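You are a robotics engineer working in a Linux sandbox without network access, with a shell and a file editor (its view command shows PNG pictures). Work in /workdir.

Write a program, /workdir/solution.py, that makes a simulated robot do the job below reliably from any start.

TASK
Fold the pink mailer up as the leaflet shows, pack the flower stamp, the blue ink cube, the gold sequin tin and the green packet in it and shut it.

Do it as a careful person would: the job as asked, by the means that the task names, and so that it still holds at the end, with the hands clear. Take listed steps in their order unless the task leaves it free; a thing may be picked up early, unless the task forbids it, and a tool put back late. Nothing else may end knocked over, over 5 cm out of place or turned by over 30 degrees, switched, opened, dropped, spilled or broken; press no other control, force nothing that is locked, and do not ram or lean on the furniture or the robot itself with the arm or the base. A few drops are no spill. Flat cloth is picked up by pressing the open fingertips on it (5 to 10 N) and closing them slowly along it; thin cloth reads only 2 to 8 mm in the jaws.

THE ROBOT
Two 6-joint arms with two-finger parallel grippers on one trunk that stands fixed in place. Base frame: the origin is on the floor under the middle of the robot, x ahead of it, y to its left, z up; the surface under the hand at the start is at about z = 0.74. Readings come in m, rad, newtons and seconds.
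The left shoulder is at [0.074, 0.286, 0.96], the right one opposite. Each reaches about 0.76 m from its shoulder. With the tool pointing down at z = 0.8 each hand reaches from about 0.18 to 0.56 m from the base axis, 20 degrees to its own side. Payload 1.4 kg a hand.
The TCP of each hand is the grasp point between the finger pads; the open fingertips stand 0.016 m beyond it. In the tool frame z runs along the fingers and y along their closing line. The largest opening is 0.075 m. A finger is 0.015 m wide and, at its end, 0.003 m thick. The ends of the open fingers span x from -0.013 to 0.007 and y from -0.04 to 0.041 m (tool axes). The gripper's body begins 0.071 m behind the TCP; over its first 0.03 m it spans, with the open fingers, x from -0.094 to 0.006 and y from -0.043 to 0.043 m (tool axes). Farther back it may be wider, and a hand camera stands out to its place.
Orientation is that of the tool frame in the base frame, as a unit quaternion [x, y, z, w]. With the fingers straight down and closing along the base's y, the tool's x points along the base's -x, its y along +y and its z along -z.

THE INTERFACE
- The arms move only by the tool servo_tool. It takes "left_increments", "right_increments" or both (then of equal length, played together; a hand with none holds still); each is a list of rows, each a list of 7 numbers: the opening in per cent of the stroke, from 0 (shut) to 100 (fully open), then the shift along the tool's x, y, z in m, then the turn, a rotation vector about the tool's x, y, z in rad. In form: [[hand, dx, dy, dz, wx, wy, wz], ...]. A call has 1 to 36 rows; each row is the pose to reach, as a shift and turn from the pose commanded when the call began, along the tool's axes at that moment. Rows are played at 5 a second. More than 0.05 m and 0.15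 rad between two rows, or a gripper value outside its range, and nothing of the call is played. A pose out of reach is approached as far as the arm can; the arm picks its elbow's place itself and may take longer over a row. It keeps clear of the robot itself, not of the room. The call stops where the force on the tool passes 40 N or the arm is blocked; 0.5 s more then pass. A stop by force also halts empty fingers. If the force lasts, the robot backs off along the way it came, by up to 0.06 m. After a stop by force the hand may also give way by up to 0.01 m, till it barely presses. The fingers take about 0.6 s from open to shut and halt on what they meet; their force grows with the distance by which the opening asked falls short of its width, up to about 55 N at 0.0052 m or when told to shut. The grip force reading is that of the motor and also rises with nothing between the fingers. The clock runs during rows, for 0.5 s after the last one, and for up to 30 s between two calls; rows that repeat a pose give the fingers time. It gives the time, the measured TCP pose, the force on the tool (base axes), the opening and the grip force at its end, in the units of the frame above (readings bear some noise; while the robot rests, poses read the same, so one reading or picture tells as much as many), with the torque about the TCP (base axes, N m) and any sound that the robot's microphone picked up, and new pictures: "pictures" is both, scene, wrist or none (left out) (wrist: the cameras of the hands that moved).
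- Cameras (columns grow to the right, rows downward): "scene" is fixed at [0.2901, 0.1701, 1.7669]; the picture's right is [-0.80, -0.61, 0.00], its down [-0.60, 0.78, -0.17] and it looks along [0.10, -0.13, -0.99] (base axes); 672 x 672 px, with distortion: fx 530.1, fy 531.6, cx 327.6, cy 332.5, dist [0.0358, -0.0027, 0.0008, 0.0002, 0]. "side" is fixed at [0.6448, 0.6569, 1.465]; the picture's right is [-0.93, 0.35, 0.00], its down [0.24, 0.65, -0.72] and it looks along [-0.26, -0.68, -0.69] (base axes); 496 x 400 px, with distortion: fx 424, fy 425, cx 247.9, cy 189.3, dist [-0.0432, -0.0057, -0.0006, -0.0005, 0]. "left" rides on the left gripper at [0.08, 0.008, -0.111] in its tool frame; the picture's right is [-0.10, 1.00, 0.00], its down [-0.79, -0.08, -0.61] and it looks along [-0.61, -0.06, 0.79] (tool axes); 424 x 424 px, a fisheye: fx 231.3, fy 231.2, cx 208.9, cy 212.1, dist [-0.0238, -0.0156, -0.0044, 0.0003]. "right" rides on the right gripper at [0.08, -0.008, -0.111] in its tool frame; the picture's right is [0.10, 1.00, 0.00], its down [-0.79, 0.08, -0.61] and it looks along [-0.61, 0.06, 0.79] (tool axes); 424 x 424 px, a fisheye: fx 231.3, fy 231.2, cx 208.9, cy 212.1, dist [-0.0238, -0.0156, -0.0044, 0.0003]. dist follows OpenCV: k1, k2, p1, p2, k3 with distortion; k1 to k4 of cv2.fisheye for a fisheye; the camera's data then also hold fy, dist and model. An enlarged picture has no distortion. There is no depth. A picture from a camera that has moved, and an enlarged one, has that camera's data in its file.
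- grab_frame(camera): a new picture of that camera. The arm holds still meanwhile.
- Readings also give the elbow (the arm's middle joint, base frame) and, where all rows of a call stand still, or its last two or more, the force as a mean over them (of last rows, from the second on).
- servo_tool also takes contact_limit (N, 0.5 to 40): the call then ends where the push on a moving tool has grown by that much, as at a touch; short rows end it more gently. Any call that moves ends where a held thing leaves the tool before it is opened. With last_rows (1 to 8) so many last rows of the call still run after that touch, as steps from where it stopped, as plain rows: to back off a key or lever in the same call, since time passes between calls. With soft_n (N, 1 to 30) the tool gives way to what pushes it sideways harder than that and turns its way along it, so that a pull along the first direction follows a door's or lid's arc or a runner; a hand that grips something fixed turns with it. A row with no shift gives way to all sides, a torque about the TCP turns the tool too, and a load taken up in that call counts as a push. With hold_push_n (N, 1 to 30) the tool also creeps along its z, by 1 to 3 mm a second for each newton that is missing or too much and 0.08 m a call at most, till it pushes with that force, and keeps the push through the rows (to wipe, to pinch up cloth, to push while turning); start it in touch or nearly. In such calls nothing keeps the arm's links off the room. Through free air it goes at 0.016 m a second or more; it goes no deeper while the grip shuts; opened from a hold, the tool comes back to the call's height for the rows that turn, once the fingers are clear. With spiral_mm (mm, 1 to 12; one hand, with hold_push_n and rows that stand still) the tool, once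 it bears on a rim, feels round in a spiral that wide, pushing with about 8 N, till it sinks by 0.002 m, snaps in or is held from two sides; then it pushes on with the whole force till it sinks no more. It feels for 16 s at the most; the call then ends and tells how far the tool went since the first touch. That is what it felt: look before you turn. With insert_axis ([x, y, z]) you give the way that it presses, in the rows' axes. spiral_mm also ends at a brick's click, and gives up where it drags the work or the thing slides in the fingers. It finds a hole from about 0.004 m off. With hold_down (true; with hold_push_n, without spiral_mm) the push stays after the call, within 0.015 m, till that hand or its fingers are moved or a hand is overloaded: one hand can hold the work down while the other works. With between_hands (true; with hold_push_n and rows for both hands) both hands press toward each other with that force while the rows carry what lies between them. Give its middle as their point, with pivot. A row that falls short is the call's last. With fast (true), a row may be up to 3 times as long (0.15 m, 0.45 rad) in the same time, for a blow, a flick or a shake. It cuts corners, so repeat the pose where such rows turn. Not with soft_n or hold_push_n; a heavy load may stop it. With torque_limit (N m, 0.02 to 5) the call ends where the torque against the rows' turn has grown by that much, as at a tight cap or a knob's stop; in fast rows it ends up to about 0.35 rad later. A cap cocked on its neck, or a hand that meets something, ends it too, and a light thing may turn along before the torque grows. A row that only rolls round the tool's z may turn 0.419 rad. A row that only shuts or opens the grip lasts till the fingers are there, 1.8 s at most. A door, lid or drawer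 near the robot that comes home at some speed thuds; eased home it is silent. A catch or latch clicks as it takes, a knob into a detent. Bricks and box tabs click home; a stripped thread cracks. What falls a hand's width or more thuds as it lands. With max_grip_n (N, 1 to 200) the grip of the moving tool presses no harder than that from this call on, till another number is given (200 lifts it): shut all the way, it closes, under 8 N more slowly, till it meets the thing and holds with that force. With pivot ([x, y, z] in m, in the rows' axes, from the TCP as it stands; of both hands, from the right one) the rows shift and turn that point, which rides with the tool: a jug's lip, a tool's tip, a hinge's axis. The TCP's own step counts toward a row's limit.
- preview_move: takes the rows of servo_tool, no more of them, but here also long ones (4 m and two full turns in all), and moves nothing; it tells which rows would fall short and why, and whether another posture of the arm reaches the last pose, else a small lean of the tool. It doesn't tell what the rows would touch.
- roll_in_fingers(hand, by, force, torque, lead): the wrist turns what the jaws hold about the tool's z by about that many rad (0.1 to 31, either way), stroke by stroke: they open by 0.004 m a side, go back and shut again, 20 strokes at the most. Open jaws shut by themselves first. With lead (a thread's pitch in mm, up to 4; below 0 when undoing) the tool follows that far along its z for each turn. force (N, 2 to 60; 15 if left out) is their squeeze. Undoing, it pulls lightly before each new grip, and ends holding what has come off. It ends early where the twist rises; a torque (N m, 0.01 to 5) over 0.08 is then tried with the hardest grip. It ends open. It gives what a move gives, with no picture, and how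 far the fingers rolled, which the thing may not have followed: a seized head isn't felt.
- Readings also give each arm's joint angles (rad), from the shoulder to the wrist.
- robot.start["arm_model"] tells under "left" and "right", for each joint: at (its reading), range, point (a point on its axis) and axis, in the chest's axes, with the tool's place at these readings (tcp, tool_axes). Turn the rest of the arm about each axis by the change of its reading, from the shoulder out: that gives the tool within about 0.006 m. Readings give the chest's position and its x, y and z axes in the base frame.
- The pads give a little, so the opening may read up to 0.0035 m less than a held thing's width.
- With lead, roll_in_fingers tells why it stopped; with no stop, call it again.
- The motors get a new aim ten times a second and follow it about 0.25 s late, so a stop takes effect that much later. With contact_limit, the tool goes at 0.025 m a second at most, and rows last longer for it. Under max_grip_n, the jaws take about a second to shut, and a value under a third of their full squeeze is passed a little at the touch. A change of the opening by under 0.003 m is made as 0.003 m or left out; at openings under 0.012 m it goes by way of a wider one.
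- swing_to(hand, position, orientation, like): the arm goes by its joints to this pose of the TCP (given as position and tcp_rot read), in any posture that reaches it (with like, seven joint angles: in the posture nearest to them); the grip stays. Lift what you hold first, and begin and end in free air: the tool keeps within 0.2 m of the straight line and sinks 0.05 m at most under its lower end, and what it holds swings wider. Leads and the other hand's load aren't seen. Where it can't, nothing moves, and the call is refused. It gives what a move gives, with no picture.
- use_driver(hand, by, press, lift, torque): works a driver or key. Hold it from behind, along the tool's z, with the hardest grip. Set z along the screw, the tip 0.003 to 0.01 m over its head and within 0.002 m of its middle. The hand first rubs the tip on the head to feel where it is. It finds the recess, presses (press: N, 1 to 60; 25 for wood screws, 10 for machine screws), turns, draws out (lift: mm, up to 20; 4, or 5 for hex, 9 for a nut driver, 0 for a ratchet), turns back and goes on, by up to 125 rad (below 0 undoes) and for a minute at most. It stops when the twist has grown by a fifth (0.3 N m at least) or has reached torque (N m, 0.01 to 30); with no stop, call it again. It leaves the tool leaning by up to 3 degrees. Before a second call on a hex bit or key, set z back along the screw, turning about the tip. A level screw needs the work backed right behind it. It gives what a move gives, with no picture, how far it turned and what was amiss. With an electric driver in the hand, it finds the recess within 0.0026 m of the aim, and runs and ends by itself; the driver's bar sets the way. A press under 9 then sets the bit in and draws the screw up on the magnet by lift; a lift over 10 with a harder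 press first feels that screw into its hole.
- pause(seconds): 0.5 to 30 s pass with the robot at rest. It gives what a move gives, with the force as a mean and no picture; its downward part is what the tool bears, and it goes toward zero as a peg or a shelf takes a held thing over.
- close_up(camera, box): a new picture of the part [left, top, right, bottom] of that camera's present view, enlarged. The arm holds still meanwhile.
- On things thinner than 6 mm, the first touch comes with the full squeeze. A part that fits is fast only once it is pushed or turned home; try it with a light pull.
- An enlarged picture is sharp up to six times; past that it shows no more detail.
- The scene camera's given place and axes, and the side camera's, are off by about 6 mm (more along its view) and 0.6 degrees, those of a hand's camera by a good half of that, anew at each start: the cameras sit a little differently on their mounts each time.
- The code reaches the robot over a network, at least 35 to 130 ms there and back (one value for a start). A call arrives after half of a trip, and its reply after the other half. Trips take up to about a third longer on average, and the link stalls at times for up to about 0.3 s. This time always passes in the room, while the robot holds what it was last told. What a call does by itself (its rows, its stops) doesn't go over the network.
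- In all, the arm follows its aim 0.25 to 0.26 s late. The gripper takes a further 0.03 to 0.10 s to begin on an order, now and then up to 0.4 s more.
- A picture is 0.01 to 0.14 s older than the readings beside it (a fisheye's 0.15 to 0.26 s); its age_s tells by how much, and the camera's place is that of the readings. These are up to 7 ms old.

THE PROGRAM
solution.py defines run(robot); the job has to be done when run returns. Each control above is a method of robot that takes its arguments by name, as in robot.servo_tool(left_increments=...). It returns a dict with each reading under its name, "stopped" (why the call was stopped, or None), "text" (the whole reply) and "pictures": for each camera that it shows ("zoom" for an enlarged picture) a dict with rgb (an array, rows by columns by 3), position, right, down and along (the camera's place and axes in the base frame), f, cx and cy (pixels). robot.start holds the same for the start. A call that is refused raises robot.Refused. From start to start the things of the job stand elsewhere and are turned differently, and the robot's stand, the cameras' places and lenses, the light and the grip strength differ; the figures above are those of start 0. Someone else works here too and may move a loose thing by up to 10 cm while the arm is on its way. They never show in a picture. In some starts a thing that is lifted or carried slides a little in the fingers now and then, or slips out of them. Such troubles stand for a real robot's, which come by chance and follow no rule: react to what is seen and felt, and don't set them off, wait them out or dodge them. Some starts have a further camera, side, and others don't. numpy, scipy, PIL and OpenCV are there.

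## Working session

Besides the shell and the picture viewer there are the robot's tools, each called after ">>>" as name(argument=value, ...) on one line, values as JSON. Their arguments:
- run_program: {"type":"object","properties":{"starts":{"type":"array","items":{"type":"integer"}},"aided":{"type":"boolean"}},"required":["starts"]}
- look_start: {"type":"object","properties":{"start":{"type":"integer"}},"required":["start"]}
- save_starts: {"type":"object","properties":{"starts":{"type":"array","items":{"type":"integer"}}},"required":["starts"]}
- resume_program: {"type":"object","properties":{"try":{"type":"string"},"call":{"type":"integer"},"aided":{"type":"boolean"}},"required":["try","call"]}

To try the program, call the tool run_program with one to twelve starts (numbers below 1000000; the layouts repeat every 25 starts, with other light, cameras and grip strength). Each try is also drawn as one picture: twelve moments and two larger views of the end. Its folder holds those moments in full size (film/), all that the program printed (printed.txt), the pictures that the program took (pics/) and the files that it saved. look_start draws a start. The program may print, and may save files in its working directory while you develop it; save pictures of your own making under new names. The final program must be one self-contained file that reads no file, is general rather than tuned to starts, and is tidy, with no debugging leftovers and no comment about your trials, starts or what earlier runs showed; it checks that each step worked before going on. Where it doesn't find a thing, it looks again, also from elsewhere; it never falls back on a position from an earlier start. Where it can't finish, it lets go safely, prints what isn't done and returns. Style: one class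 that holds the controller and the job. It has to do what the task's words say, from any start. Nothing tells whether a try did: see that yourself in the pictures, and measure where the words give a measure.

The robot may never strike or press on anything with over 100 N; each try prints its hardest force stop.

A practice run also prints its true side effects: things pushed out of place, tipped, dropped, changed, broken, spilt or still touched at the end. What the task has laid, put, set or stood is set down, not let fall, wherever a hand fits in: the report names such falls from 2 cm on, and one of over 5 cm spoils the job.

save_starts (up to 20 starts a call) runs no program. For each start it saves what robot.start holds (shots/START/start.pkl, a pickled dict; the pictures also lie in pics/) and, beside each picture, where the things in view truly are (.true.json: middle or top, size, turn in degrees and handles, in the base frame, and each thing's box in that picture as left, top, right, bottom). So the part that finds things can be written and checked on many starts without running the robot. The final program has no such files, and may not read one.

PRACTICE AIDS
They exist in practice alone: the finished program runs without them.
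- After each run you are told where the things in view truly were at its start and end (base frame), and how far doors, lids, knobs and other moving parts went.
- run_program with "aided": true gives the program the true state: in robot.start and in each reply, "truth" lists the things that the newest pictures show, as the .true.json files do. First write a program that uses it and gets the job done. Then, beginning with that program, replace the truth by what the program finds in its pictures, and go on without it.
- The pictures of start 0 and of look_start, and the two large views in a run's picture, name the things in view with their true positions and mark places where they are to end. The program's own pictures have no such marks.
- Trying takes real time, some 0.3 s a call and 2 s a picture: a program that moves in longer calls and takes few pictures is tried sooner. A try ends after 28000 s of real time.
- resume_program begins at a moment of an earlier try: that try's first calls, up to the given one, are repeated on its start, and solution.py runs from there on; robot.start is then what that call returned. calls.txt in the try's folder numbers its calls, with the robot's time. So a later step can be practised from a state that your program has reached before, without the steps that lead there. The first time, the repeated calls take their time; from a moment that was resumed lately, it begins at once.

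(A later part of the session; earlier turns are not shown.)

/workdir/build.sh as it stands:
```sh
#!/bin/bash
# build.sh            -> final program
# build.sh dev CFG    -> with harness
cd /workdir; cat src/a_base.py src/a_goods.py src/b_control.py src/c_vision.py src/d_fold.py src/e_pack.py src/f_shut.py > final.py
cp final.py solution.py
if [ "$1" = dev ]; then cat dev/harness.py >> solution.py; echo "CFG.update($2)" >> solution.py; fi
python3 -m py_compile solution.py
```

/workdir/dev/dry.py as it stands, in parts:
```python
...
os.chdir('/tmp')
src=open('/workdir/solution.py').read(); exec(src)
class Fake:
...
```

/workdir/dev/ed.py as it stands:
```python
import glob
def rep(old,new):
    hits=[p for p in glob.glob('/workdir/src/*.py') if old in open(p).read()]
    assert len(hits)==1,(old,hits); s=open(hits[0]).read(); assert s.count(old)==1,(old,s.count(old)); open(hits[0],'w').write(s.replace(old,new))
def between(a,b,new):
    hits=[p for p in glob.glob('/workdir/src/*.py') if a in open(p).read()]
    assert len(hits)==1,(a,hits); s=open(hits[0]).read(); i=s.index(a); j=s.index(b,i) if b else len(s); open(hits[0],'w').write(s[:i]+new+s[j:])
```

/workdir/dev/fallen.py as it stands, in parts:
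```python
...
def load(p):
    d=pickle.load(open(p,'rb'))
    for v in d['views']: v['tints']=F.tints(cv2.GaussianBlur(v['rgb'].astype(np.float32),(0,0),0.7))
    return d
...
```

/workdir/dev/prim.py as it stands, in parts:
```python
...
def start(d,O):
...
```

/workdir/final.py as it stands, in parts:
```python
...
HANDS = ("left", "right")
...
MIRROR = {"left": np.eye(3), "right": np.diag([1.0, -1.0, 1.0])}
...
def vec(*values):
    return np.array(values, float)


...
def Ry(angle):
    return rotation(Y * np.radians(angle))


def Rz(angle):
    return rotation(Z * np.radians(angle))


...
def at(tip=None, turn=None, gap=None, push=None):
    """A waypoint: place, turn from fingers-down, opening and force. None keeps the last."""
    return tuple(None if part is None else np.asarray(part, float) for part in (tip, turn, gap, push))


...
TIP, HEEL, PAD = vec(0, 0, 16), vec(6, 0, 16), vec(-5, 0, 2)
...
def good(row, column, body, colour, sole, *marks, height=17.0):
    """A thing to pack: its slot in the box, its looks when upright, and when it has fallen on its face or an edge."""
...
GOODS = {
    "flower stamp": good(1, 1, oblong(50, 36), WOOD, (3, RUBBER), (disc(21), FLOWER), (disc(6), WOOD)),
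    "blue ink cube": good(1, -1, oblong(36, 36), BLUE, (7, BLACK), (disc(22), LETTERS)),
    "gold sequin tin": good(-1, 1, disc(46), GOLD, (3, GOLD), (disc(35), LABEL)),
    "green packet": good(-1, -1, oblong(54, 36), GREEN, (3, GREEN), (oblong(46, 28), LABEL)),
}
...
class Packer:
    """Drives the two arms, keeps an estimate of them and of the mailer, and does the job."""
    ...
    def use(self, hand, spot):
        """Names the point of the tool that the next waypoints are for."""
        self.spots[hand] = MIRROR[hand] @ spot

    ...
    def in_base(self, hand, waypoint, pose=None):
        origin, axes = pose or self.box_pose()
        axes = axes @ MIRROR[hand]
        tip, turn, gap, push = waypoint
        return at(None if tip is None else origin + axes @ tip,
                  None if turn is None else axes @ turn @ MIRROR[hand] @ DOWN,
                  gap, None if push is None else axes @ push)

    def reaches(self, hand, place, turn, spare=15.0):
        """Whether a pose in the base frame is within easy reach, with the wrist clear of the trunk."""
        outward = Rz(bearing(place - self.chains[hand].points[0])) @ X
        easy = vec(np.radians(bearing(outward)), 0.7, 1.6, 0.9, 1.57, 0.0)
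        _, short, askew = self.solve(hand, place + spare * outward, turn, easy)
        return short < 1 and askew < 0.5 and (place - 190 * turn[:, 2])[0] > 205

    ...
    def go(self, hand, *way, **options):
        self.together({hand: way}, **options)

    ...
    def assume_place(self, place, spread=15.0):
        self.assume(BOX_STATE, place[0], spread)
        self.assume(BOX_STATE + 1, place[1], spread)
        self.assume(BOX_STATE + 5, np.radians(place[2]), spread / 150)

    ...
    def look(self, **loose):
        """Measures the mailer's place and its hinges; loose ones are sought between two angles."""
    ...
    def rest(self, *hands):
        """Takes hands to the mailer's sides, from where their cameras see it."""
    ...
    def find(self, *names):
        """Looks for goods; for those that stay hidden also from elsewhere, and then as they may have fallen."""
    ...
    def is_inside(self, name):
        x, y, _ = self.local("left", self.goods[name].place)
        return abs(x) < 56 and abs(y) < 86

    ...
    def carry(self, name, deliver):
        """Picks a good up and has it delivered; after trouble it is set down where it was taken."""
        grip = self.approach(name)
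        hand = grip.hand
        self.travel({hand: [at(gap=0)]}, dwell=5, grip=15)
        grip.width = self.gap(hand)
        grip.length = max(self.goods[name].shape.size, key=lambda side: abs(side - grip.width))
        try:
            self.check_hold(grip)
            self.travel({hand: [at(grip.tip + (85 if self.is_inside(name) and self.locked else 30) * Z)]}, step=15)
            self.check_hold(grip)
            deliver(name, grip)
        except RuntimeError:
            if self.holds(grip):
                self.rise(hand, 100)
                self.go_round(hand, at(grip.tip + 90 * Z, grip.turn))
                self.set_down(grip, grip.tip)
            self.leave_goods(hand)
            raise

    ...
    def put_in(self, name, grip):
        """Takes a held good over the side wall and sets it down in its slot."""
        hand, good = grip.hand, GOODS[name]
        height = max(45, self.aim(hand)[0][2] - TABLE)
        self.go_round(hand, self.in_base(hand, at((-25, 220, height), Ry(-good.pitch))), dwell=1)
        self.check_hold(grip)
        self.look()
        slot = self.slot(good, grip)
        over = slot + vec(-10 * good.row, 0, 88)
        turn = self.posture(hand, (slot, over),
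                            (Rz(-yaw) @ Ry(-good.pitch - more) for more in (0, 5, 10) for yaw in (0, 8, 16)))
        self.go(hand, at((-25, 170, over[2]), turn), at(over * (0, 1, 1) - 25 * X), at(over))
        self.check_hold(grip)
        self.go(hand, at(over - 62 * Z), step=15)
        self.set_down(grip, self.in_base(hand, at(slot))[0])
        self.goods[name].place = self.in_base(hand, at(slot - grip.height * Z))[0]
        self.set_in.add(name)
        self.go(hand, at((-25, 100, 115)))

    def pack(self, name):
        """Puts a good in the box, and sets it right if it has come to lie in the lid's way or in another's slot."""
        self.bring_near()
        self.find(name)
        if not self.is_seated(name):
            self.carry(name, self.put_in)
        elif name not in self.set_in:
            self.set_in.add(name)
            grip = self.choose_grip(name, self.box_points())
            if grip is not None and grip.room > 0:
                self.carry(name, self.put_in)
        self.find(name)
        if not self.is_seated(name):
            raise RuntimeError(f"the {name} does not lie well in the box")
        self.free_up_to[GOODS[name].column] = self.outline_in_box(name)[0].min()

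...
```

View /tmp/s8003.png

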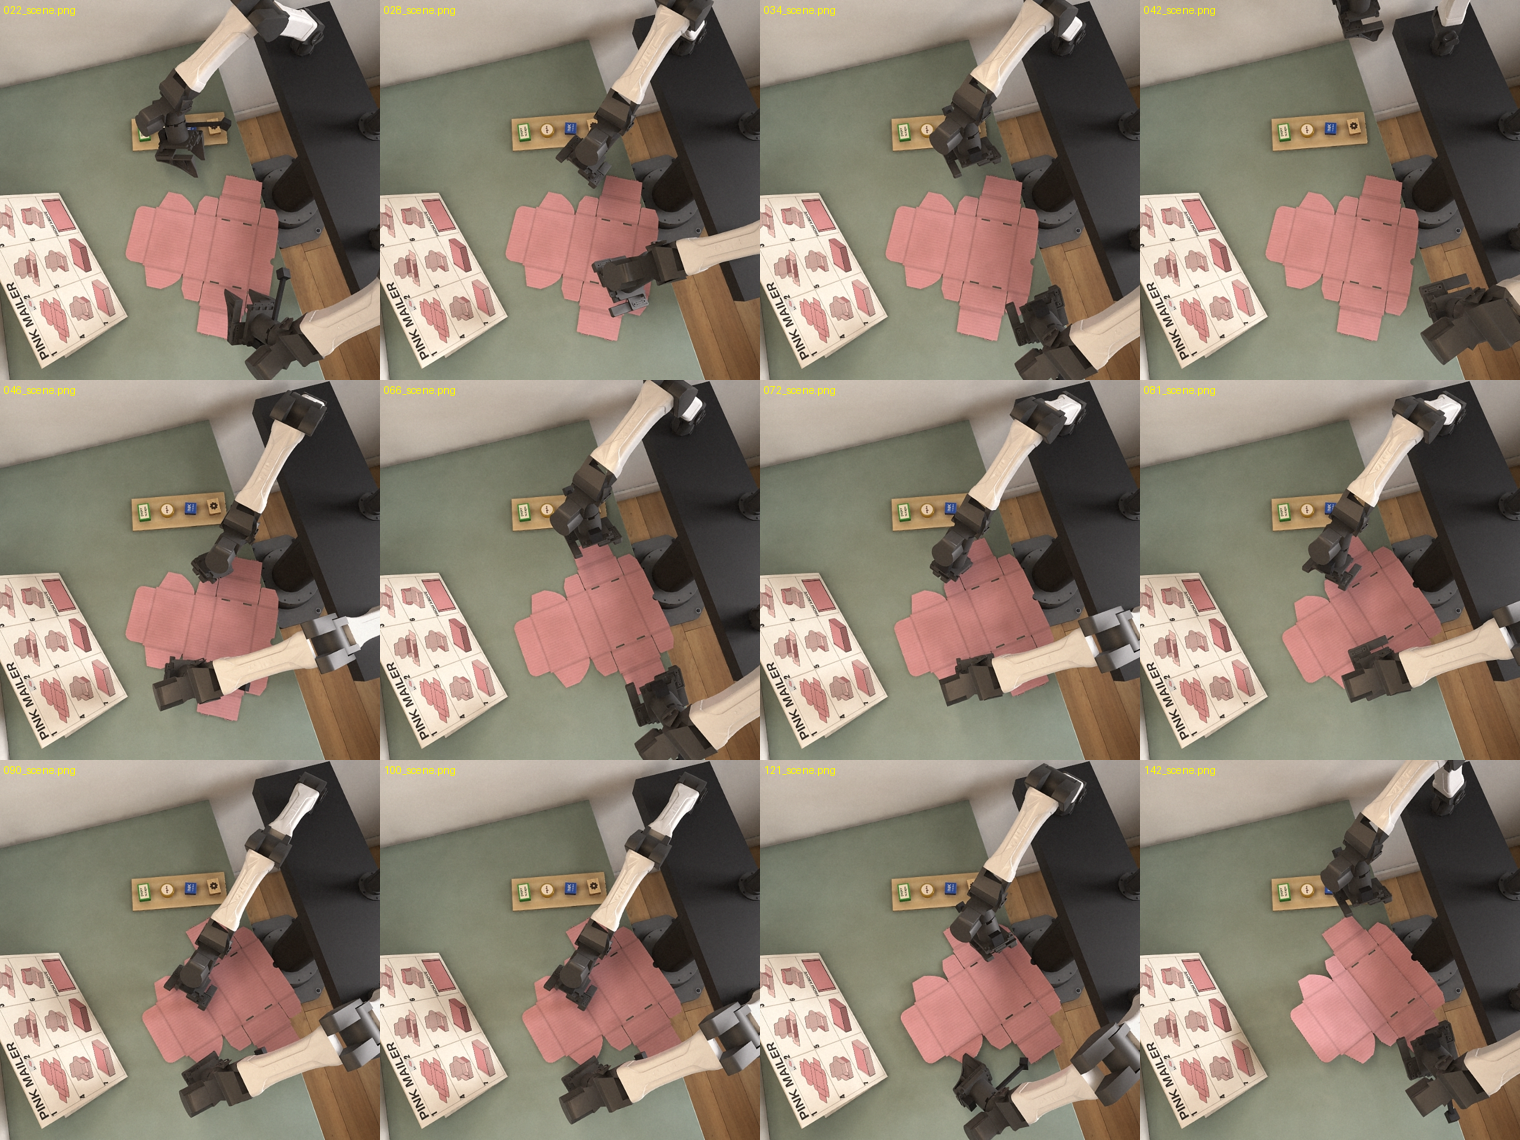

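```bash
cd /workdir && cp -r src src_145 && python3 - <<'E'
exec(open('/workdir/dev/ed.py').read())
rep('''        over = slot + vec(-10 * good.row, 0, 88)
''','''        near = slot + vec(-10 * good.row, 0, 26)
        over = near + 84 * Z
''')
rep('''        self.go(hand, at(over - 62 * Z), step=15)
''','''        self.go(hand, at(near), step=15)
''')
rep('''        """Takes a held good over the side wall and sets it down in its slot."""''',
    '''        """Takes a held good over the side wall, high enough for one that hangs askew, and sets it down in its slot."""''')
rep('(85 if self.is_inside(name)','(105 if self.is_inside(name)')
rep('''                self.carry(name, self.put_in)
        self.find(name)
''','''                self.carry(name, self.put_in)
        self.rest(*HANDS)
        self.look(lid=(-40, 8))
        self.find(name)
''')
E
./build.sh; awk 'length>120' solution.py; ls shots | head -3; python3 - <<'E'
import pickle,glob,itertools,numpy as np
exec(open('/workdir/final.py').read())
class R: pass
r=R(); r.start=pickle.load(open(sorted(glob.glob('/workdir/shots/*/start.pkl'))[0],'rb'))
p=Packer(r); p.use('right',TIP)
for place in [(405,60,8),(405,90,8),(420,90,8),(421,60,8),(405,114,8),(389,60,8),(405,36,8),(412,108,12)]:
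    p.assume_place(vec(*place)); out=[]
    for name,g in GOODS.items():
        res=[]
        for h in (88,110):
            slot=MIRROR['right']@vec(36 if g.row>0 else -21,34*g.column,9); over=slot+vec(-10*g.row,0,h)
            ok=None
            for more,yaw in itertools.product((0,5,10),(0,8,16)):
                turn=Rz(-yaw)@Ry(-g.pitch-more)
                if all(p.reaches('right',*p.in_base('right',at(t,turn))[:2]) for t in (slot,over)): ok=(more,yaw);break
            if ok:
                e=p.in_base('right',at((-25,170,over[2]),turn)); e2=p.in_base('right',at(over*(0,1,1)-25*X,turn))
                ok+=(int(p.reaches('right',*e[:2],0)),int(p.reaches('right',*e2[:2],0)))
            res.append(ok)
        out.append(res)
    print(place,out)
E
```

```text
0
1
10
(405, 60, 8) [[(0, 0, 1, 1), (0, 0, 1, 1)], [(0, 0, 1, 1), (0, 0, 1, 1)], [(0, 0, 1, 1), (0, 16, 1, 1)], [(0, 0, 1, 1), (0, 0, 1, 1)]]
(405, 90, 8) [[(0, 0, 1, 1), (0, 0, 1, 1)], [(0, 0, 1, 1), (0, 0, 1, 1)], [(5, 8, 1, 1), (10, 0, 1, 1)], [(0, 0, 1, 1), (0, 0, 1, 1)]]
(420, 90, 8) [[(0, 0, 1, 1), (0, 0, 1, 1)], [(0, 0, 1, 1), (0, 0, 1, 1)], [(10, 0, 1, 1), (10, 8, 1, 1)], [(0, 0, 1, 1), (0, 0, 1, 1)]]
(421, 60, 8) [[(0, 0, 1, 1), (0, 0, 1, 1)], [(0, 0, 1, 1), (0, 0, 1, 1)], [(5, 0, 1, 1), (5, 0, 1, 1)], [(0, 0, 1, 1), (0, 0, 1, 1)]]
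(405, 114, 8) [[(0, 0, 1, 1), (0, 0, 1, 1)], [(0, 0, 1, 1), (0, 0, 1, 1)], [(10, 16, 1, 1), None], [(0, 0, 1, 1), (0, 0, 1, 1)]]
(389, 60, 8) [[(0, 0, 1, 1), (0, 0, 1, 1)], [(0, 0, 1, 1), (0, 0, 1, 1)], [(0, 0, 1, 1), (0, 0, 1, 1)], [(0, 0, 1, 1), (0, 0, 1, 1)]]
(405, 36, 8) [[(0, 0, 1, 1), (0, 0, 1, 1)], [(0, 0, 1, 1), (0, 0, 1, 1)], [(0, 0, 1, 1), (0, 0, 1, 1)], [(0, 0, 1, 1), (0, 0, 1, 1)]]
(412, 108, 12) [[(0, 0, 1, 1), (0, 0, 1, 1)], [(0, 0, 1, 1), (0, 0, 1, 1)], [(10, 8, 1, 1), (10, 16, 1, 1)], [(0, 0, 1, 1), (0, 0, 1, 1)]]
```

```bash
cd /workdir && python3 - <<'E'
exec(open('/workdir/dev/ed.py').read())
rep('''        near = slot + vec(-10 * good.row, 0, 26)
        over = near + 84 * Z
''','''        over, crossing = slot + vec(-10 * good.row, 0, 88), 122
''')
rep('''        self.go(hand, at(near), step=15)
''','''        self.go(hand, at(over - 62 * Z), step=15)
''')
rep('''        self.go(hand, at((-25, 170, over[2]), turn), at(over * (0, 1, 1) - 25 * X), at(over))
''','''        self.go(hand, at((-25, 170, crossing), turn), at((-25, 34, crossing)), at(over * (0, 1, 1) - 25 * X), at(over))
''')
E
./build.sh; awk 'length>120' solution.py; diff runs/145_start8001/solution.py solution.py; python3 - <<'E'
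import pickle,glob,itertools,numpy as np
exec(open('/workdir/final.py').read())
class R: pass
r=R(); r.start=pickle.load(open(sorted(glob.glob('/workdir/shots/*/start.pkl'))[0],'rb'))
p=Packer(r); p.use('right',TIP)
for place in [(405,60,8),(420,90,8),(405,114,8),(389,60,8),(405,36,8),(412,108,12)]:
    p.assume_place(vec(*place))
    print(place,[[int(p.reaches('right',*p.in_base('right',at((-25,y,122),Rz(-yaw)@Ry(-pitch)))[:2],5)) for y in (170,34)] for pitch,yaw in ((15,0),(20,8),(25,16),(40,0))])
E
./build.sh dev "stop=14,loud=False"
python3 - <<'E'
s=open('/workdir/solution.py').read()
old="vec(-10 * good.row, 0, 88), 122\n"
assert old in s
s=s.replace(old,old+"        if not self.set_in:\n            crossing = 50; over[2] = 50\n")
old="self.go(hand, at(over - 62 * Z), step=15)"
assert old in s
s=s.replace(old,"self.go(hand, at(over * (1, 1, 0) + (slot[2] + 26) * Z), step=15)")
open('/workdir/solution.py','w').write(s)
E
python3 -m py_compile solution.py
```

```text
1665c1665
<             self.travel({hand: [at(grip.tip + (85 if self.is_inside(name) and self.locked else 30) * Z)]}, step=15)
---
>             self.travel({hand: [at(grip.tip + (105 if self.is_inside(name) and self.locked else 30) * Z)]}, step=15)
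1710c1710
<         """Takes a held good over the side wall and sets it down in its slot."""
---
>         """Takes a held good over the side wall, high enough for one that hangs askew, and sets it down in its slot."""
1717c1717
<         over = slot + vec(-10 * good.row, 0, 88)
---
>         over, crossing = slot + vec(-10 * good.row, 0, 88), 122
1720c1720
<         self.go(hand, at((-25, 170, over[2]), turn), at(over * (0, 1, 1) - 25 * X), at(over))
---
>         self.go(hand, at((-25, 170, crossing), turn), at((-25, 34, crossing)), at(over * (0, 1, 1) - 25 * X), at(over))
1738a1739,1740
>         self.rest(*HANDS)
>         self.look(lid=(-40, 8))
(405, 60, 8) [[1, 1], [1, 1], [1, 1], [1, 1]]
(420, 90, 8) [[1, 1], [1, 1], [1, 1], [1, 1]]
(405, 114, 8) [[1, 1], [1, 1], [1, 1], [1, 1]]
(389, 60, 8) [[1, 1], [1, 1], [1, 1], [1, 1]]
(405, 36, 8) [[1, 1], [1, 1], [1, 1], [1, 1]]
(412, 108, 12) [[1, 1], [1, 1], [1, 1], [1, 1]]
```

>>> run_program(starts=[8001,8005,8014,8020], aided=true)

```text
start 8001: the program crashed; ended at 627 s after 389 calls; force stops 0; side effects: none; picture: runs/146_start8001/film.png
truly, at the start (base frame, m): pink mailer middle [0.326, 0.139, 0.741], turned -107.0 degrees; flower stamp middle [0.449, -0.343, 0.757], turned 68.0 degrees; pink mailer inside top [0.33, 0.138, 0.743], turned -107.0 degrees; blue ink cube middle [0.385, -0.309, 0.757], turned 54.0 degrees; gold sequin tin middle [0.32, -0.274, 0.757], turned 62.0 degrees; green packet middle [0.255, -0.239, 0.757], turned 66.0 degrees; pink mailer right outer wall middle [0.287, 0.015, 0.741], turned to 0.0 degrees (shut 90.0, open 0.0); pink mailer right wall top middle [0.277, -0.018, 0.741], turned to 0.0 degrees (shut 90.0, open 0.0); pink mailer right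 front ear middle [0.202, 0.049, 0.741], turned to -0.0 degrees (shut 90.0, open 0.0); pink mailer right inner wall middle [0.267, -0.051, 0.741], turned to 0.0 degrees (shut 90.0, open 0.0); pink mailer right back ear middle [0.377, -0.005, 0.741], turned to 0.0 degrees (shut 90.0, open 0.0); swap goods board middle [0.352, -0.291, 0.744], turned 62.0 degrees; pink mailer front wall middle [0.237, 0.167, 0.741], turned to 0.0 degrees (shut 90.0, open 0.0); pink mailer back wall middle [0.415, 0.111, 0.741], turned to -0.0 degrees (shut 90.0, open 0.0); pink mailer right lid wing middle [0.47, -0.021, 0.741], turned to 0.0 degrees (shut 90.0, open 0.0); pink mailer lid middle [0.502, 0.084, 0.741], turned to -0.0 degrees (shut 90.0, open 0.0)
truly, at the end (base frame, m): pink mailer middle [0.404, 0.064, 0.741], turned -81.0 degrees; flower stamp middle [0.442, -0.057, 0.748], turned 100.0 degrees; pink mailer inside top [0.408, 0.065, 0.743], turned -81.0 degrees; blue ink cube middle [0.385, -0.309, 0.757], turned 54.0 degrees; gold sequin tin middle [0.32, -0.274, 0.757], turned 62.0 degrees; green packet middle [0.255, -0.239, 0.757], turned 66.0 degrees; pink mailer front wall middle [0.344, 0.054, 0.773], turned to 90.0 degrees (shut 90.0, open 0.0); pink mailer left lid wing middle [0.472, 0.187, 0.86], turned to 0.7 degrees (shut 90.0, open 0.0); pink mailer right wall top middle [0.42, -0.03, 0.805], turned to 87.2 degrees (shut 90.0, open 0.0); pink mailer lid middle [0.49, 0.078, 0.859], turned to -24.2 degrees (shut 90.0, open 0.0); pink mailer left wall top middle [0.389, 0.158, 0.804], turned to 91.4 degrees (shut 90.0, open 0.0); pink mailer right front ear middle [0.386, -0.035, 0.772], turned to 89.5 degrees (shut 90.0, open 0.0); pink mailer right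 inner wall middle [0.419, -0.026, 0.774], turned to 92.1 degrees (shut 90.0, open 0.0); pink mailer left outer wall middle [0.388, 0.161, 0.773], turned to 89.6 degrees (shut 90.0, open 0.0); pink mailer right outer wall middle [0.42, -0.033, 0.773], turned to 89.6 degrees (shut 90.0, open 0.0); pink mailer left inner wall middle [0.389, 0.154, 0.773], turned to 88.0 degrees (shut 90.0, open 0.0)
truly, parts that move: pink mailer right outer wall turns from 90 (shut) to 0 (open) degrees: 0 at the start, -12.5 to 90.4 on the way, 89.6 at the end; pink mailer right wall top turns from 90 (shut) to 0 (open) degrees: 0 at the start, -0.3 to 98.3 on the way, 87.2 at the end; pink mailer right front ear turns from 90 (shut) to 0 (open) degrees: -0 at the start, -66.9 to 154.4 on the way, 89.5 at the end; pink mailer right inner wall turns from 90 (shut) to 0 (open) degrees: 0 at the start, 0 to 109.9 on the way, 92.1 at the end; pink mailer right back ear turns from 90 (shut) to 0 (open) degrees: 0 at the start, -69.4 to 147.3 on the way, 89.5 at the end; pink mailer front wall turns from 90 (shut) to 0 (open) degrees: 0 at the start, 0 to 157.5 on the way, 90 at the end; pink mailer back wall turns from 90 (shut) to 0 (open) degrees: -0 at the start, -0.1 to 92.2 on the way, 89.5 at the end; pink mailer right lid wing turns from 90 (shut) to 0 (open) degrees: 0 at the start, 0 to 0.3 on the way, 0.2 at the end
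Trouble with packing the flower stamp: the mailer does not look as expected.
Traceback (most recent call last):
  File "solution.py", line 2031, in run
    def run(robot): Dev(robot).run()
                    ~~~~~~~~~~~~~~^^
  File "solution.py", line 2026, in run
    if not s.attempt(*steps[s.index]): print('GAVE UP at',s.index); break
           ~~~~~~~~~^^^^^^^^^^^^^^^^^
  File "solution.py", line 1918, in attempt
    step(*arguments)
    ~~~~^^^^^^^^^^^^
  File "solution.py", line 1733, in pack
    self.find(name)
    ~~~~~~~~~^^^^^^
  File "solution.py", line 1546, in find
    self.see_fallen(name, views)
    ~~~~~~~~~~~~~~~^^^^^^^^^^^^^
  File "solution.py", line 2013, in see_fallen
    s.say(f'   FALLEN {name} #{s.n} {borne_out(g,views):.2f} {g.place} {g.yaw} h={g.shape.height:.0f} {time.time()-t0:.0f}s',t and (t['centre'],t['yaw'],t['tilt']),loud=True)
                                     ~~~~~~~~~^^^^^^^^^
  File "solution.py", line 490, in borne_out
    match = match_good(view, found.shape, found.place[2] - TABLE, found.place, 8, 2.0, [found.yaw])
  File "solution.py", line 451, in match_good
    models = [likeness(shape, yaw, support, foot, pitch) for yaw in yaws]
              ~~~~~~~~^^^^^^^^^^^^^^^^^^^^^^^^^^^^^^^^^^
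  File "solution.py", line 433, in likeness
    image = np.full((6 * half + 3, 6 * half + 3, 3), SUPPORTS[support], np.float32)
                                                     ~~~~~~~~^^^^^^^^^
KeyError: np.float64(3.0072770559576156)

start 8005: the program ran to its end; ended at 834 s after 556 calls; force stops 0; side effects: none; picture: runs/146_start8005/film.png
truly, at the start (base frame, m): pink mailer middle [0.323, 0.194, 0.741], turned -99.0 degrees; flower stamp middle [0.503, -0.335, 0.757], turned 8.0 degrees; pink mailer inside top [0.327, 0.194, 0.743], turned -99.0 degrees; blue ink cube middle [0.502, -0.262, 0.757], turned -6.0 degrees; gold sequin tin middle [0.5, -0.188, 0.757], turned 2.0 degrees; green packet middle [0.498, -0.115, 0.757], turned 6.0 degrees; pink mailer right outer wall middle [0.302, 0.066, 0.741], turned to 0.0 degrees (shut 90.0, open 0.0); pink mailer right wall top middle [0.296, 0.032, 0.741], turned to 0.0 degrees (shut 90.0, open 0.0); pink mailer right back ear middle [0.394, 0.059, 0.741], turned to 0.0 degrees (shut 90.0, open 0.0); pink mailer right inner wall middle [0.291, -0.002, 0.741], turned to 0.0 degrees (shut 90.0, open 0.0); pink mailer right front ear middle [0.213, 0.088, 0.741], turned to -0.0 degrees (shut 90.0, open 0.0); pink mailer back wall middle [0.415, 0.179, 0.741], turned to -0.0 degrees (shut 90.0, open 0.0); pink mailer front wall middle [0.231, 0.209, 0.741], turned to 0.0 degrees (shut 90.0, open 0.0); pink mailer right lid wing middle [0.488, 0.055, 0.741], turned to 0.0 degrees (shut 90.0, open 0.0); pink mailer lid middle [0.505, 0.165, 0.741], turned to -0.0 degrees (shut 90.0, open 0.0); pink mailer left outer wall middle [0.344, 0.323, 0.741], turned to 0.0 degrees (shut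 90.0, open 0.0)
truly, at the end (base frame, m): pink mailer middle [0.402, 0.056, 0.741], turned -81.0 degrees; flower stamp middle [0.433, -0.059, 0.748], turned 8.0 degrees; pink mailer inside top [0.406, 0.057, 0.743], turned -81.0 degrees; blue ink cube middle [0.449, 0.027, 0.751], turned 8.0 degrees; gold sequin tin middle [0.375, 0.084, 0.751], turned -34.0 degrees; green packet middle [0.385, 0.017, 0.751], turned -78.0 degrees; pink mailer left lid wing middle [0.473, 0.179, 0.859], turned to 1.0 degrees (shut 90.0, open 0.0); pink mailer right wall top middle [0.417, -0.038, 0.805], turned to 86.1 degrees (shut 90.0, open 0.0); pink mailer left wall top middle [0.387, 0.15, 0.804], turned to 91.0 degrees (shut 90.0, open 0.0); pink mailer right lid wing middle [0.508, -0.039, 0.859], turned to 0.2 degrees (shut 90.0, open 0.0); pink mailer left outer wall middle [0.387, 0.153, 0.773], turned to 89.6 degrees (shut 90.0, open 0.0); pink mailer right outer wall middle [0.418, -0.041, 0.773], turned to 89.6 degrees (shut 90.0, open 0.0); pink mailer right front ear middle [0.383, -0.043, 0.772], turned to 89.5 degrees (shut 90.0, open 0.0); pink mailer right inner wall middle [0.417, -0.034, 0.774], turned to 93.3 degrees (shut 90.0, open 0.0); pink mailer left inner wall middle [0.388, 0.146, 0.773], turned to 88.4 degrees (shut 90.0, open 0.0); pink mailer left back ear middle [0.421, 0.155, 0.772], turned to 89.5 degrees (shut 90.0, open 0.0)
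truly, parts that move: pink mailer right outer wall turns from 90 (shut) to 0 (open) degrees: 0 at the start, -17.5 to 90.4 on the way, 89.6 at the end; pink mailer right wall top turns from 90 (shut) to 0 (open) degrees: 0 at the start, -0.3 to 98.2 on the way, 86.1 at the end; pink mailer right back ear turns from 90 (shut) to 0 (open) degrees: 0 at the start, -69.4 to 145.3 on the way, 89.5 at the end; pink mailer right inner wall turns from 90 (shut) to 0 (open) degrees: 0 at the start, 0 to 112.1 on the way, 93.3 at the end; pink mailer right front ear turns from 90 (shut) to 0 (open) degrees: -0 at the start, -59.3 to 154.6 on the way, 89.5 at the end; pink mailer back wall turns from 90 (shut) to 0 (open) degrees: -0 at the start, -0.1 to 92.2 on the way, 89.4 at the end; pink mailer front wall turns from 90 (shut) to 0 (open) degrees: 0 at the start, 0 to 155.1 on the way, 89.9 at the end; pink mailer right lid wing turns from 90 (shut) to 0 (open) degrees: 0 at the start, 0 to 0.4 on the way, 0.2 at the end
Trouble with packing the flower stamp: the flower stamp does not lie well in the box.
   FALLEN flower stamp #408 0.00 [428.5  92.4 740. ] 10 h=17 14s ([0.433, -0.059, 0.748], 8.0, 0)
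   FALLEN flower stamp #436 0.00 [428.5  92.4 740. ] 10 h=17 15s ([0.433, -0.059, 0.748], 8.0, 0)

start 8014: the program ran to its end; ended at 603 s after 399 calls; force stops 0; side effects: none; picture: runs/146_start8014/film.png
truly, at the start (base frame, m): pink mailer middle [0.345, 0.228, 0.741], turned -73.0 degrees; flower stamp middle [0.564, -0.272, 0.757], turned 82.0 degrees; pink mailer inside top [0.349, 0.229, 0.743], turned -73.0 degrees; blue ink cube middle [0.493, -0.255, 0.757], turned 68.0 degrees; gold sequin tin middle [0.421, -0.237, 0.757], turned 76.0 degrees; green packet middle [0.35, -0.22, 0.757], turned 80.0 degrees; pink mailer right front ear middle [0.294, 0.084, 0.741], turned to -0.0 degrees (shut 90.0, open 0.0); pink mailer right outer wall middle [0.383, 0.104, 0.741], turned to 0.0 degrees (shut 90.0, open 0.0); pink mailer front wall middle [0.257, 0.201, 0.741], turned to 0.0 degrees (shut 90.0, open 0.0); pink mailer right wall top middle [0.394, 0.07, 0.741], turned to 0.0 degrees (shut 90.0, open 0.0); pink mailer right inner wall middle [0.404, 0.038, 0.741], turned to 0.0 degrees (shut 90.0, open 0.0); pink mailer right back ear middle [0.469, 0.138, 0.741], turned to 0.0 degrees (shut 90.0, open 0.0); pink mailer back wall middle [0.435, 0.255, 0.741], turned to -0.0 degrees (shut 90.0, open 0.0); pink mailer left front ear middle [0.222, 0.318, 0.741], turned to -0.0 degrees (shut 90.0, open 0.0); swap goods board middle [0.457, -0.246, 0.744], turned 76.0 degrees; pink mailer left outer wall middle [0.307, 0.352, 0.741], turned to 0.0 degrees (shut 90.0, open 0.0)
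truly, at the end (base frame, m): pink mailer middle [0.53, 0.331, 0.741], turned -110.0 degrees; flower stamp middle [0.442, 0.094, 0.748], turned 98.0 degrees; pink mailer inside top [0.533, 0.329, 0.743], turned -110.0 degrees; blue ink cube middle [0.493, -0.255, 0.757], turned 68.0 degrees; gold sequin tin middle [0.421, -0.237, 0.757], turned 76.0 degrees; green packet middle [0.35, -0.22, 0.757], turned 80.0 degrees; pink mailer front wall middle [0.472, 0.351, 0.773], turned to 90.0 degrees (shut 90.0, open 0.0); pink mailer left front ear middle [0.53, 0.432, 0.772], turned to 89.5 degrees (shut 90.0, open 0.0); pink mailer left wall top middle [0.562, 0.42, 0.804], turned to 91.0 degrees (shut 90.0, open 0.0); pink mailer left inner wall middle [0.56, 0.417, 0.773], turned to 88.3 degrees (shut 90.0, open 0.0); pink mailer left outer wall middle [0.563, 0.423, 0.773], turned to 89.6 degrees (shut 90.0, open 0.0); pink mailer right front ear middle [0.466, 0.252, 0.772], turned to 89.5 degrees (shut 90.0, open 0.0); pink mailer right wall top middle [0.498, 0.241, 0.805], turned to 88.6 degrees (shut 90.0, open 0.0); pink mailer right inner wall middle [0.499, 0.244, 0.774], turned to 90.8 degrees (shut 90.0, open 0.0); pink mailer left back ear middle [0.594, 0.409, 0.772], turned to 89.5 degrees (shut 90.0, open 0.0); pink mailer right outer wall middle [0.497, 0.238, 0.773], turned to 89.6 degrees (shut 90.0, open 0.0)
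truly, parts that move: pink mailer right front ear turns from 90 (shut) to 0 (open) degrees: -0 at the start, -61.5 to 155.2 on the way, 89.5 at the end; pink mailer right outer wall turns from 90 (shut) to 0 (open) degrees: 0 at the start, -12.9 to 90.4 on the way, 89.6 at the end; pink mailer front wall turns from 90 (shut) to 0 (open) degrees: 0 at the start, 0 to 155.8 on the way, 90 at the end; pink mailer right wall top turns from 90 (shut) to 0 (open) degrees: 0 at the start, -0.2 to 98.2 on the way, 88.6 at the end; pink mailer right inner wall turns from 90 (shut) to 0 (open) degrees: 0 at the start, 0 to 107 on the way, 90.8 at the end; pink mailer right back ear turns from 90 (shut) to 0 (open) degrees: 0 at the start, -72 to 147.2 on the way, 89.5 at the end; pink mailer back wall turns from 90 (shut) to 0 (open) degrees: -0 at the start, -0.1 to 92.2 on the way, 90.2 at the end; pink mailer left front ear turns from 90 (shut) to 0 (open) degrees: -0 at the start, -61.5 to 159.6 on the way, 89.5 at the end
Trouble with packing the flower stamp: the mailer does not look as expected.
Trouble with packing the flower stamp: the right hand does not hold the card.
Trouble with packing the flower stamp: a place is out of the right hand's reach.
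Trouble with packing the flower stamp: a place is out of the right hand's reach.
GAVE UP at 10

start 8020: the program ran to its end; ended at 818 s after 532 calls; force stops 0; side effects: none; picture: runs/146_start8020/film.png
truly, at the start (base frame, m): pink mailer middle [0.394, 0.186, 0.741], turned -63.0 degrees; flower stamp middle [0.416, -0.323, 0.757], turned 40.0 degrees; pink mailer inside top [0.397, 0.188, 0.743], turned -63.0 degrees; blue ink cube middle [0.376, -0.262, 0.757], turned 26.0 degrees; gold sequin tin middle [0.335, -0.201, 0.757], turned 34.0 degrees; green packet middle [0.294, -0.14, 0.757], turned 38.0 degrees; pink mailer front wall middle [0.311, 0.143, 0.741], turned to 0.0 degrees (shut 90.0, open 0.0); pink mailer right front ear middle [0.368, 0.035, 0.741], turned to -0.0 degrees (shut 90.0, open 0.0); swap goods board middle [0.355, -0.231, 0.744], turned 34.0 degrees; pink mailer right outer wall middle [0.453, 0.07, 0.741], turned to 0.0 degrees (shut 90.0, open 0.0); pink mailer left front ear middle [0.256, 0.252, 0.741], turned to -0.0 degrees (shut 90.0, open 0.0); pink mailer right wall top middle [0.469, 0.039, 0.741], turned to 0.0 degrees (shut 90.0, open 0.0); pink mailer right inner wall middle [0.485, 0.009, 0.741], turned to 0.0 degrees (shut 90.0, open 0.0); pink mailer left outer wall middle [0.334, 0.301, 0.741], turned to 0.0 degrees (shut 90.0, open 0.0); pink mailer back wall middle [0.477, 0.229, 0.741], turned to -0.0 degrees (shut 90.0, open 0.0); pink mailer right back ear middle [0.531, 0.119, 0.741], turned to 0.0 degrees (shut 90.0, open 0.0)
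truly, at the end (base frame, m): pink mailer middle [0.412, 0.061, 0.741], turned -82.0 degrees; flower stamp middle [0.44, -0.056, 0.748], turned 8.0 degrees; pink mailer inside top [0.416, 0.062, 0.743], turned -82.0 degrees; blue ink cube middle [0.458, 0.032, 0.751], turned 6.0 degrees; gold sequin tin middle [0.388, 0.093, 0.751], turned 69.0 degrees; green packet middle [0.402, 0.023, 0.751], turned 8.0 degrees; pink mailer left lid wing middle [0.475, 0.182, 0.863], turned to 0.6 degrees (shut 90.0, open 0.0); pink mailer left wall top middle [0.398, 0.155, 0.804], turned to 90.9 degrees (shut 90.0, open 0.0); pink mailer right wall top middle [0.426, -0.033, 0.805], turned to 87.7 degrees (shut 90.0, open 0.0); pink mailer right lid wing middle [0.508, -0.036, 0.862], turned to -0.9 degrees (shut 90.0, open 0.0); pink mailer left outer wall middle [0.398, 0.159, 0.773], turned to 89.6 degrees (shut 90.0, open 0.0); pink mailer right outer wall middle [0.426, -0.036, 0.773], turned to 89.6 degrees (shut 90.0, open 0.0); pink mailer right front ear middle [0.392, -0.038, 0.772], turned to 89.5 degrees (shut 90.0, open 0.0); pink mailer left inner wall middle [0.399, 0.151, 0.773], turned to 88.5 degrees (shut 90.0, open 0.0); pink mailer right inner wall middle [0.425, -0.029, 0.774], turned to 91.7 degrees (shut 90.0, open 0.0); pink mailer left back ear middle [0.432, 0.16, 0.772], turned to 89.5 degrees (shut 90.0, open 0.0)
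truly, parts that move: pink mailer front wall turns from 90 (shut) to 0 (open) degrees: 0 at the start, 0 to 157 on the way, 89.8 at the end; pink mailer right front ear turns from 90 (shut) to 0 (open) degrees: -0 at the start, -65.2 to 154.9 on the way, 89.5 at the end; pink mailer right outer wall turns from 90 (shut) to 0 (open) degrees: 0 at the start, -13.4 to 90.4 on the way, 89.6 at the end; pink mailer left front ear turns from 90 (shut) to 0 (open) degrees: -0 at the start, -65.2 to 155.2 on the way, 89.5 at the end; pink mailer right wall top turns from 90 (shut) to 0 (open) degrees: 0 at the start, -0.3 to 98.5 on the way, 87.7 at the end; pink mailer right inner wall turns from 90 (shut) to 0 (open) degrees: 0 at the start, 0 to 109.3 on the way, 91.7 at the end; pink mailer left outer wall turns from 90 (shut) to 0 (open) degrees: 0 at the start, 0 to 90.4 on the way, 89.6 at the end; pink mailer back wall turns from 90 (shut) to 0 (open) degrees: -0 at the start, -0.1 to 92.2 on the way, 89.5 at the end
Trouble with packing the flower stamp: the flower stamp does not lie well in the box.
   FALLEN flower stamp #390 0.00 [430.6  96.  740. ] 5 h=17 14s ([0.44, -0.056, 0.748], 8.0, 0)
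   FALLEN flower stamp #418 0.00 [430.6  96.  740. ] 5 h=17 13s ([0.44, -0.056, 0.748], 8.0, 0)
```

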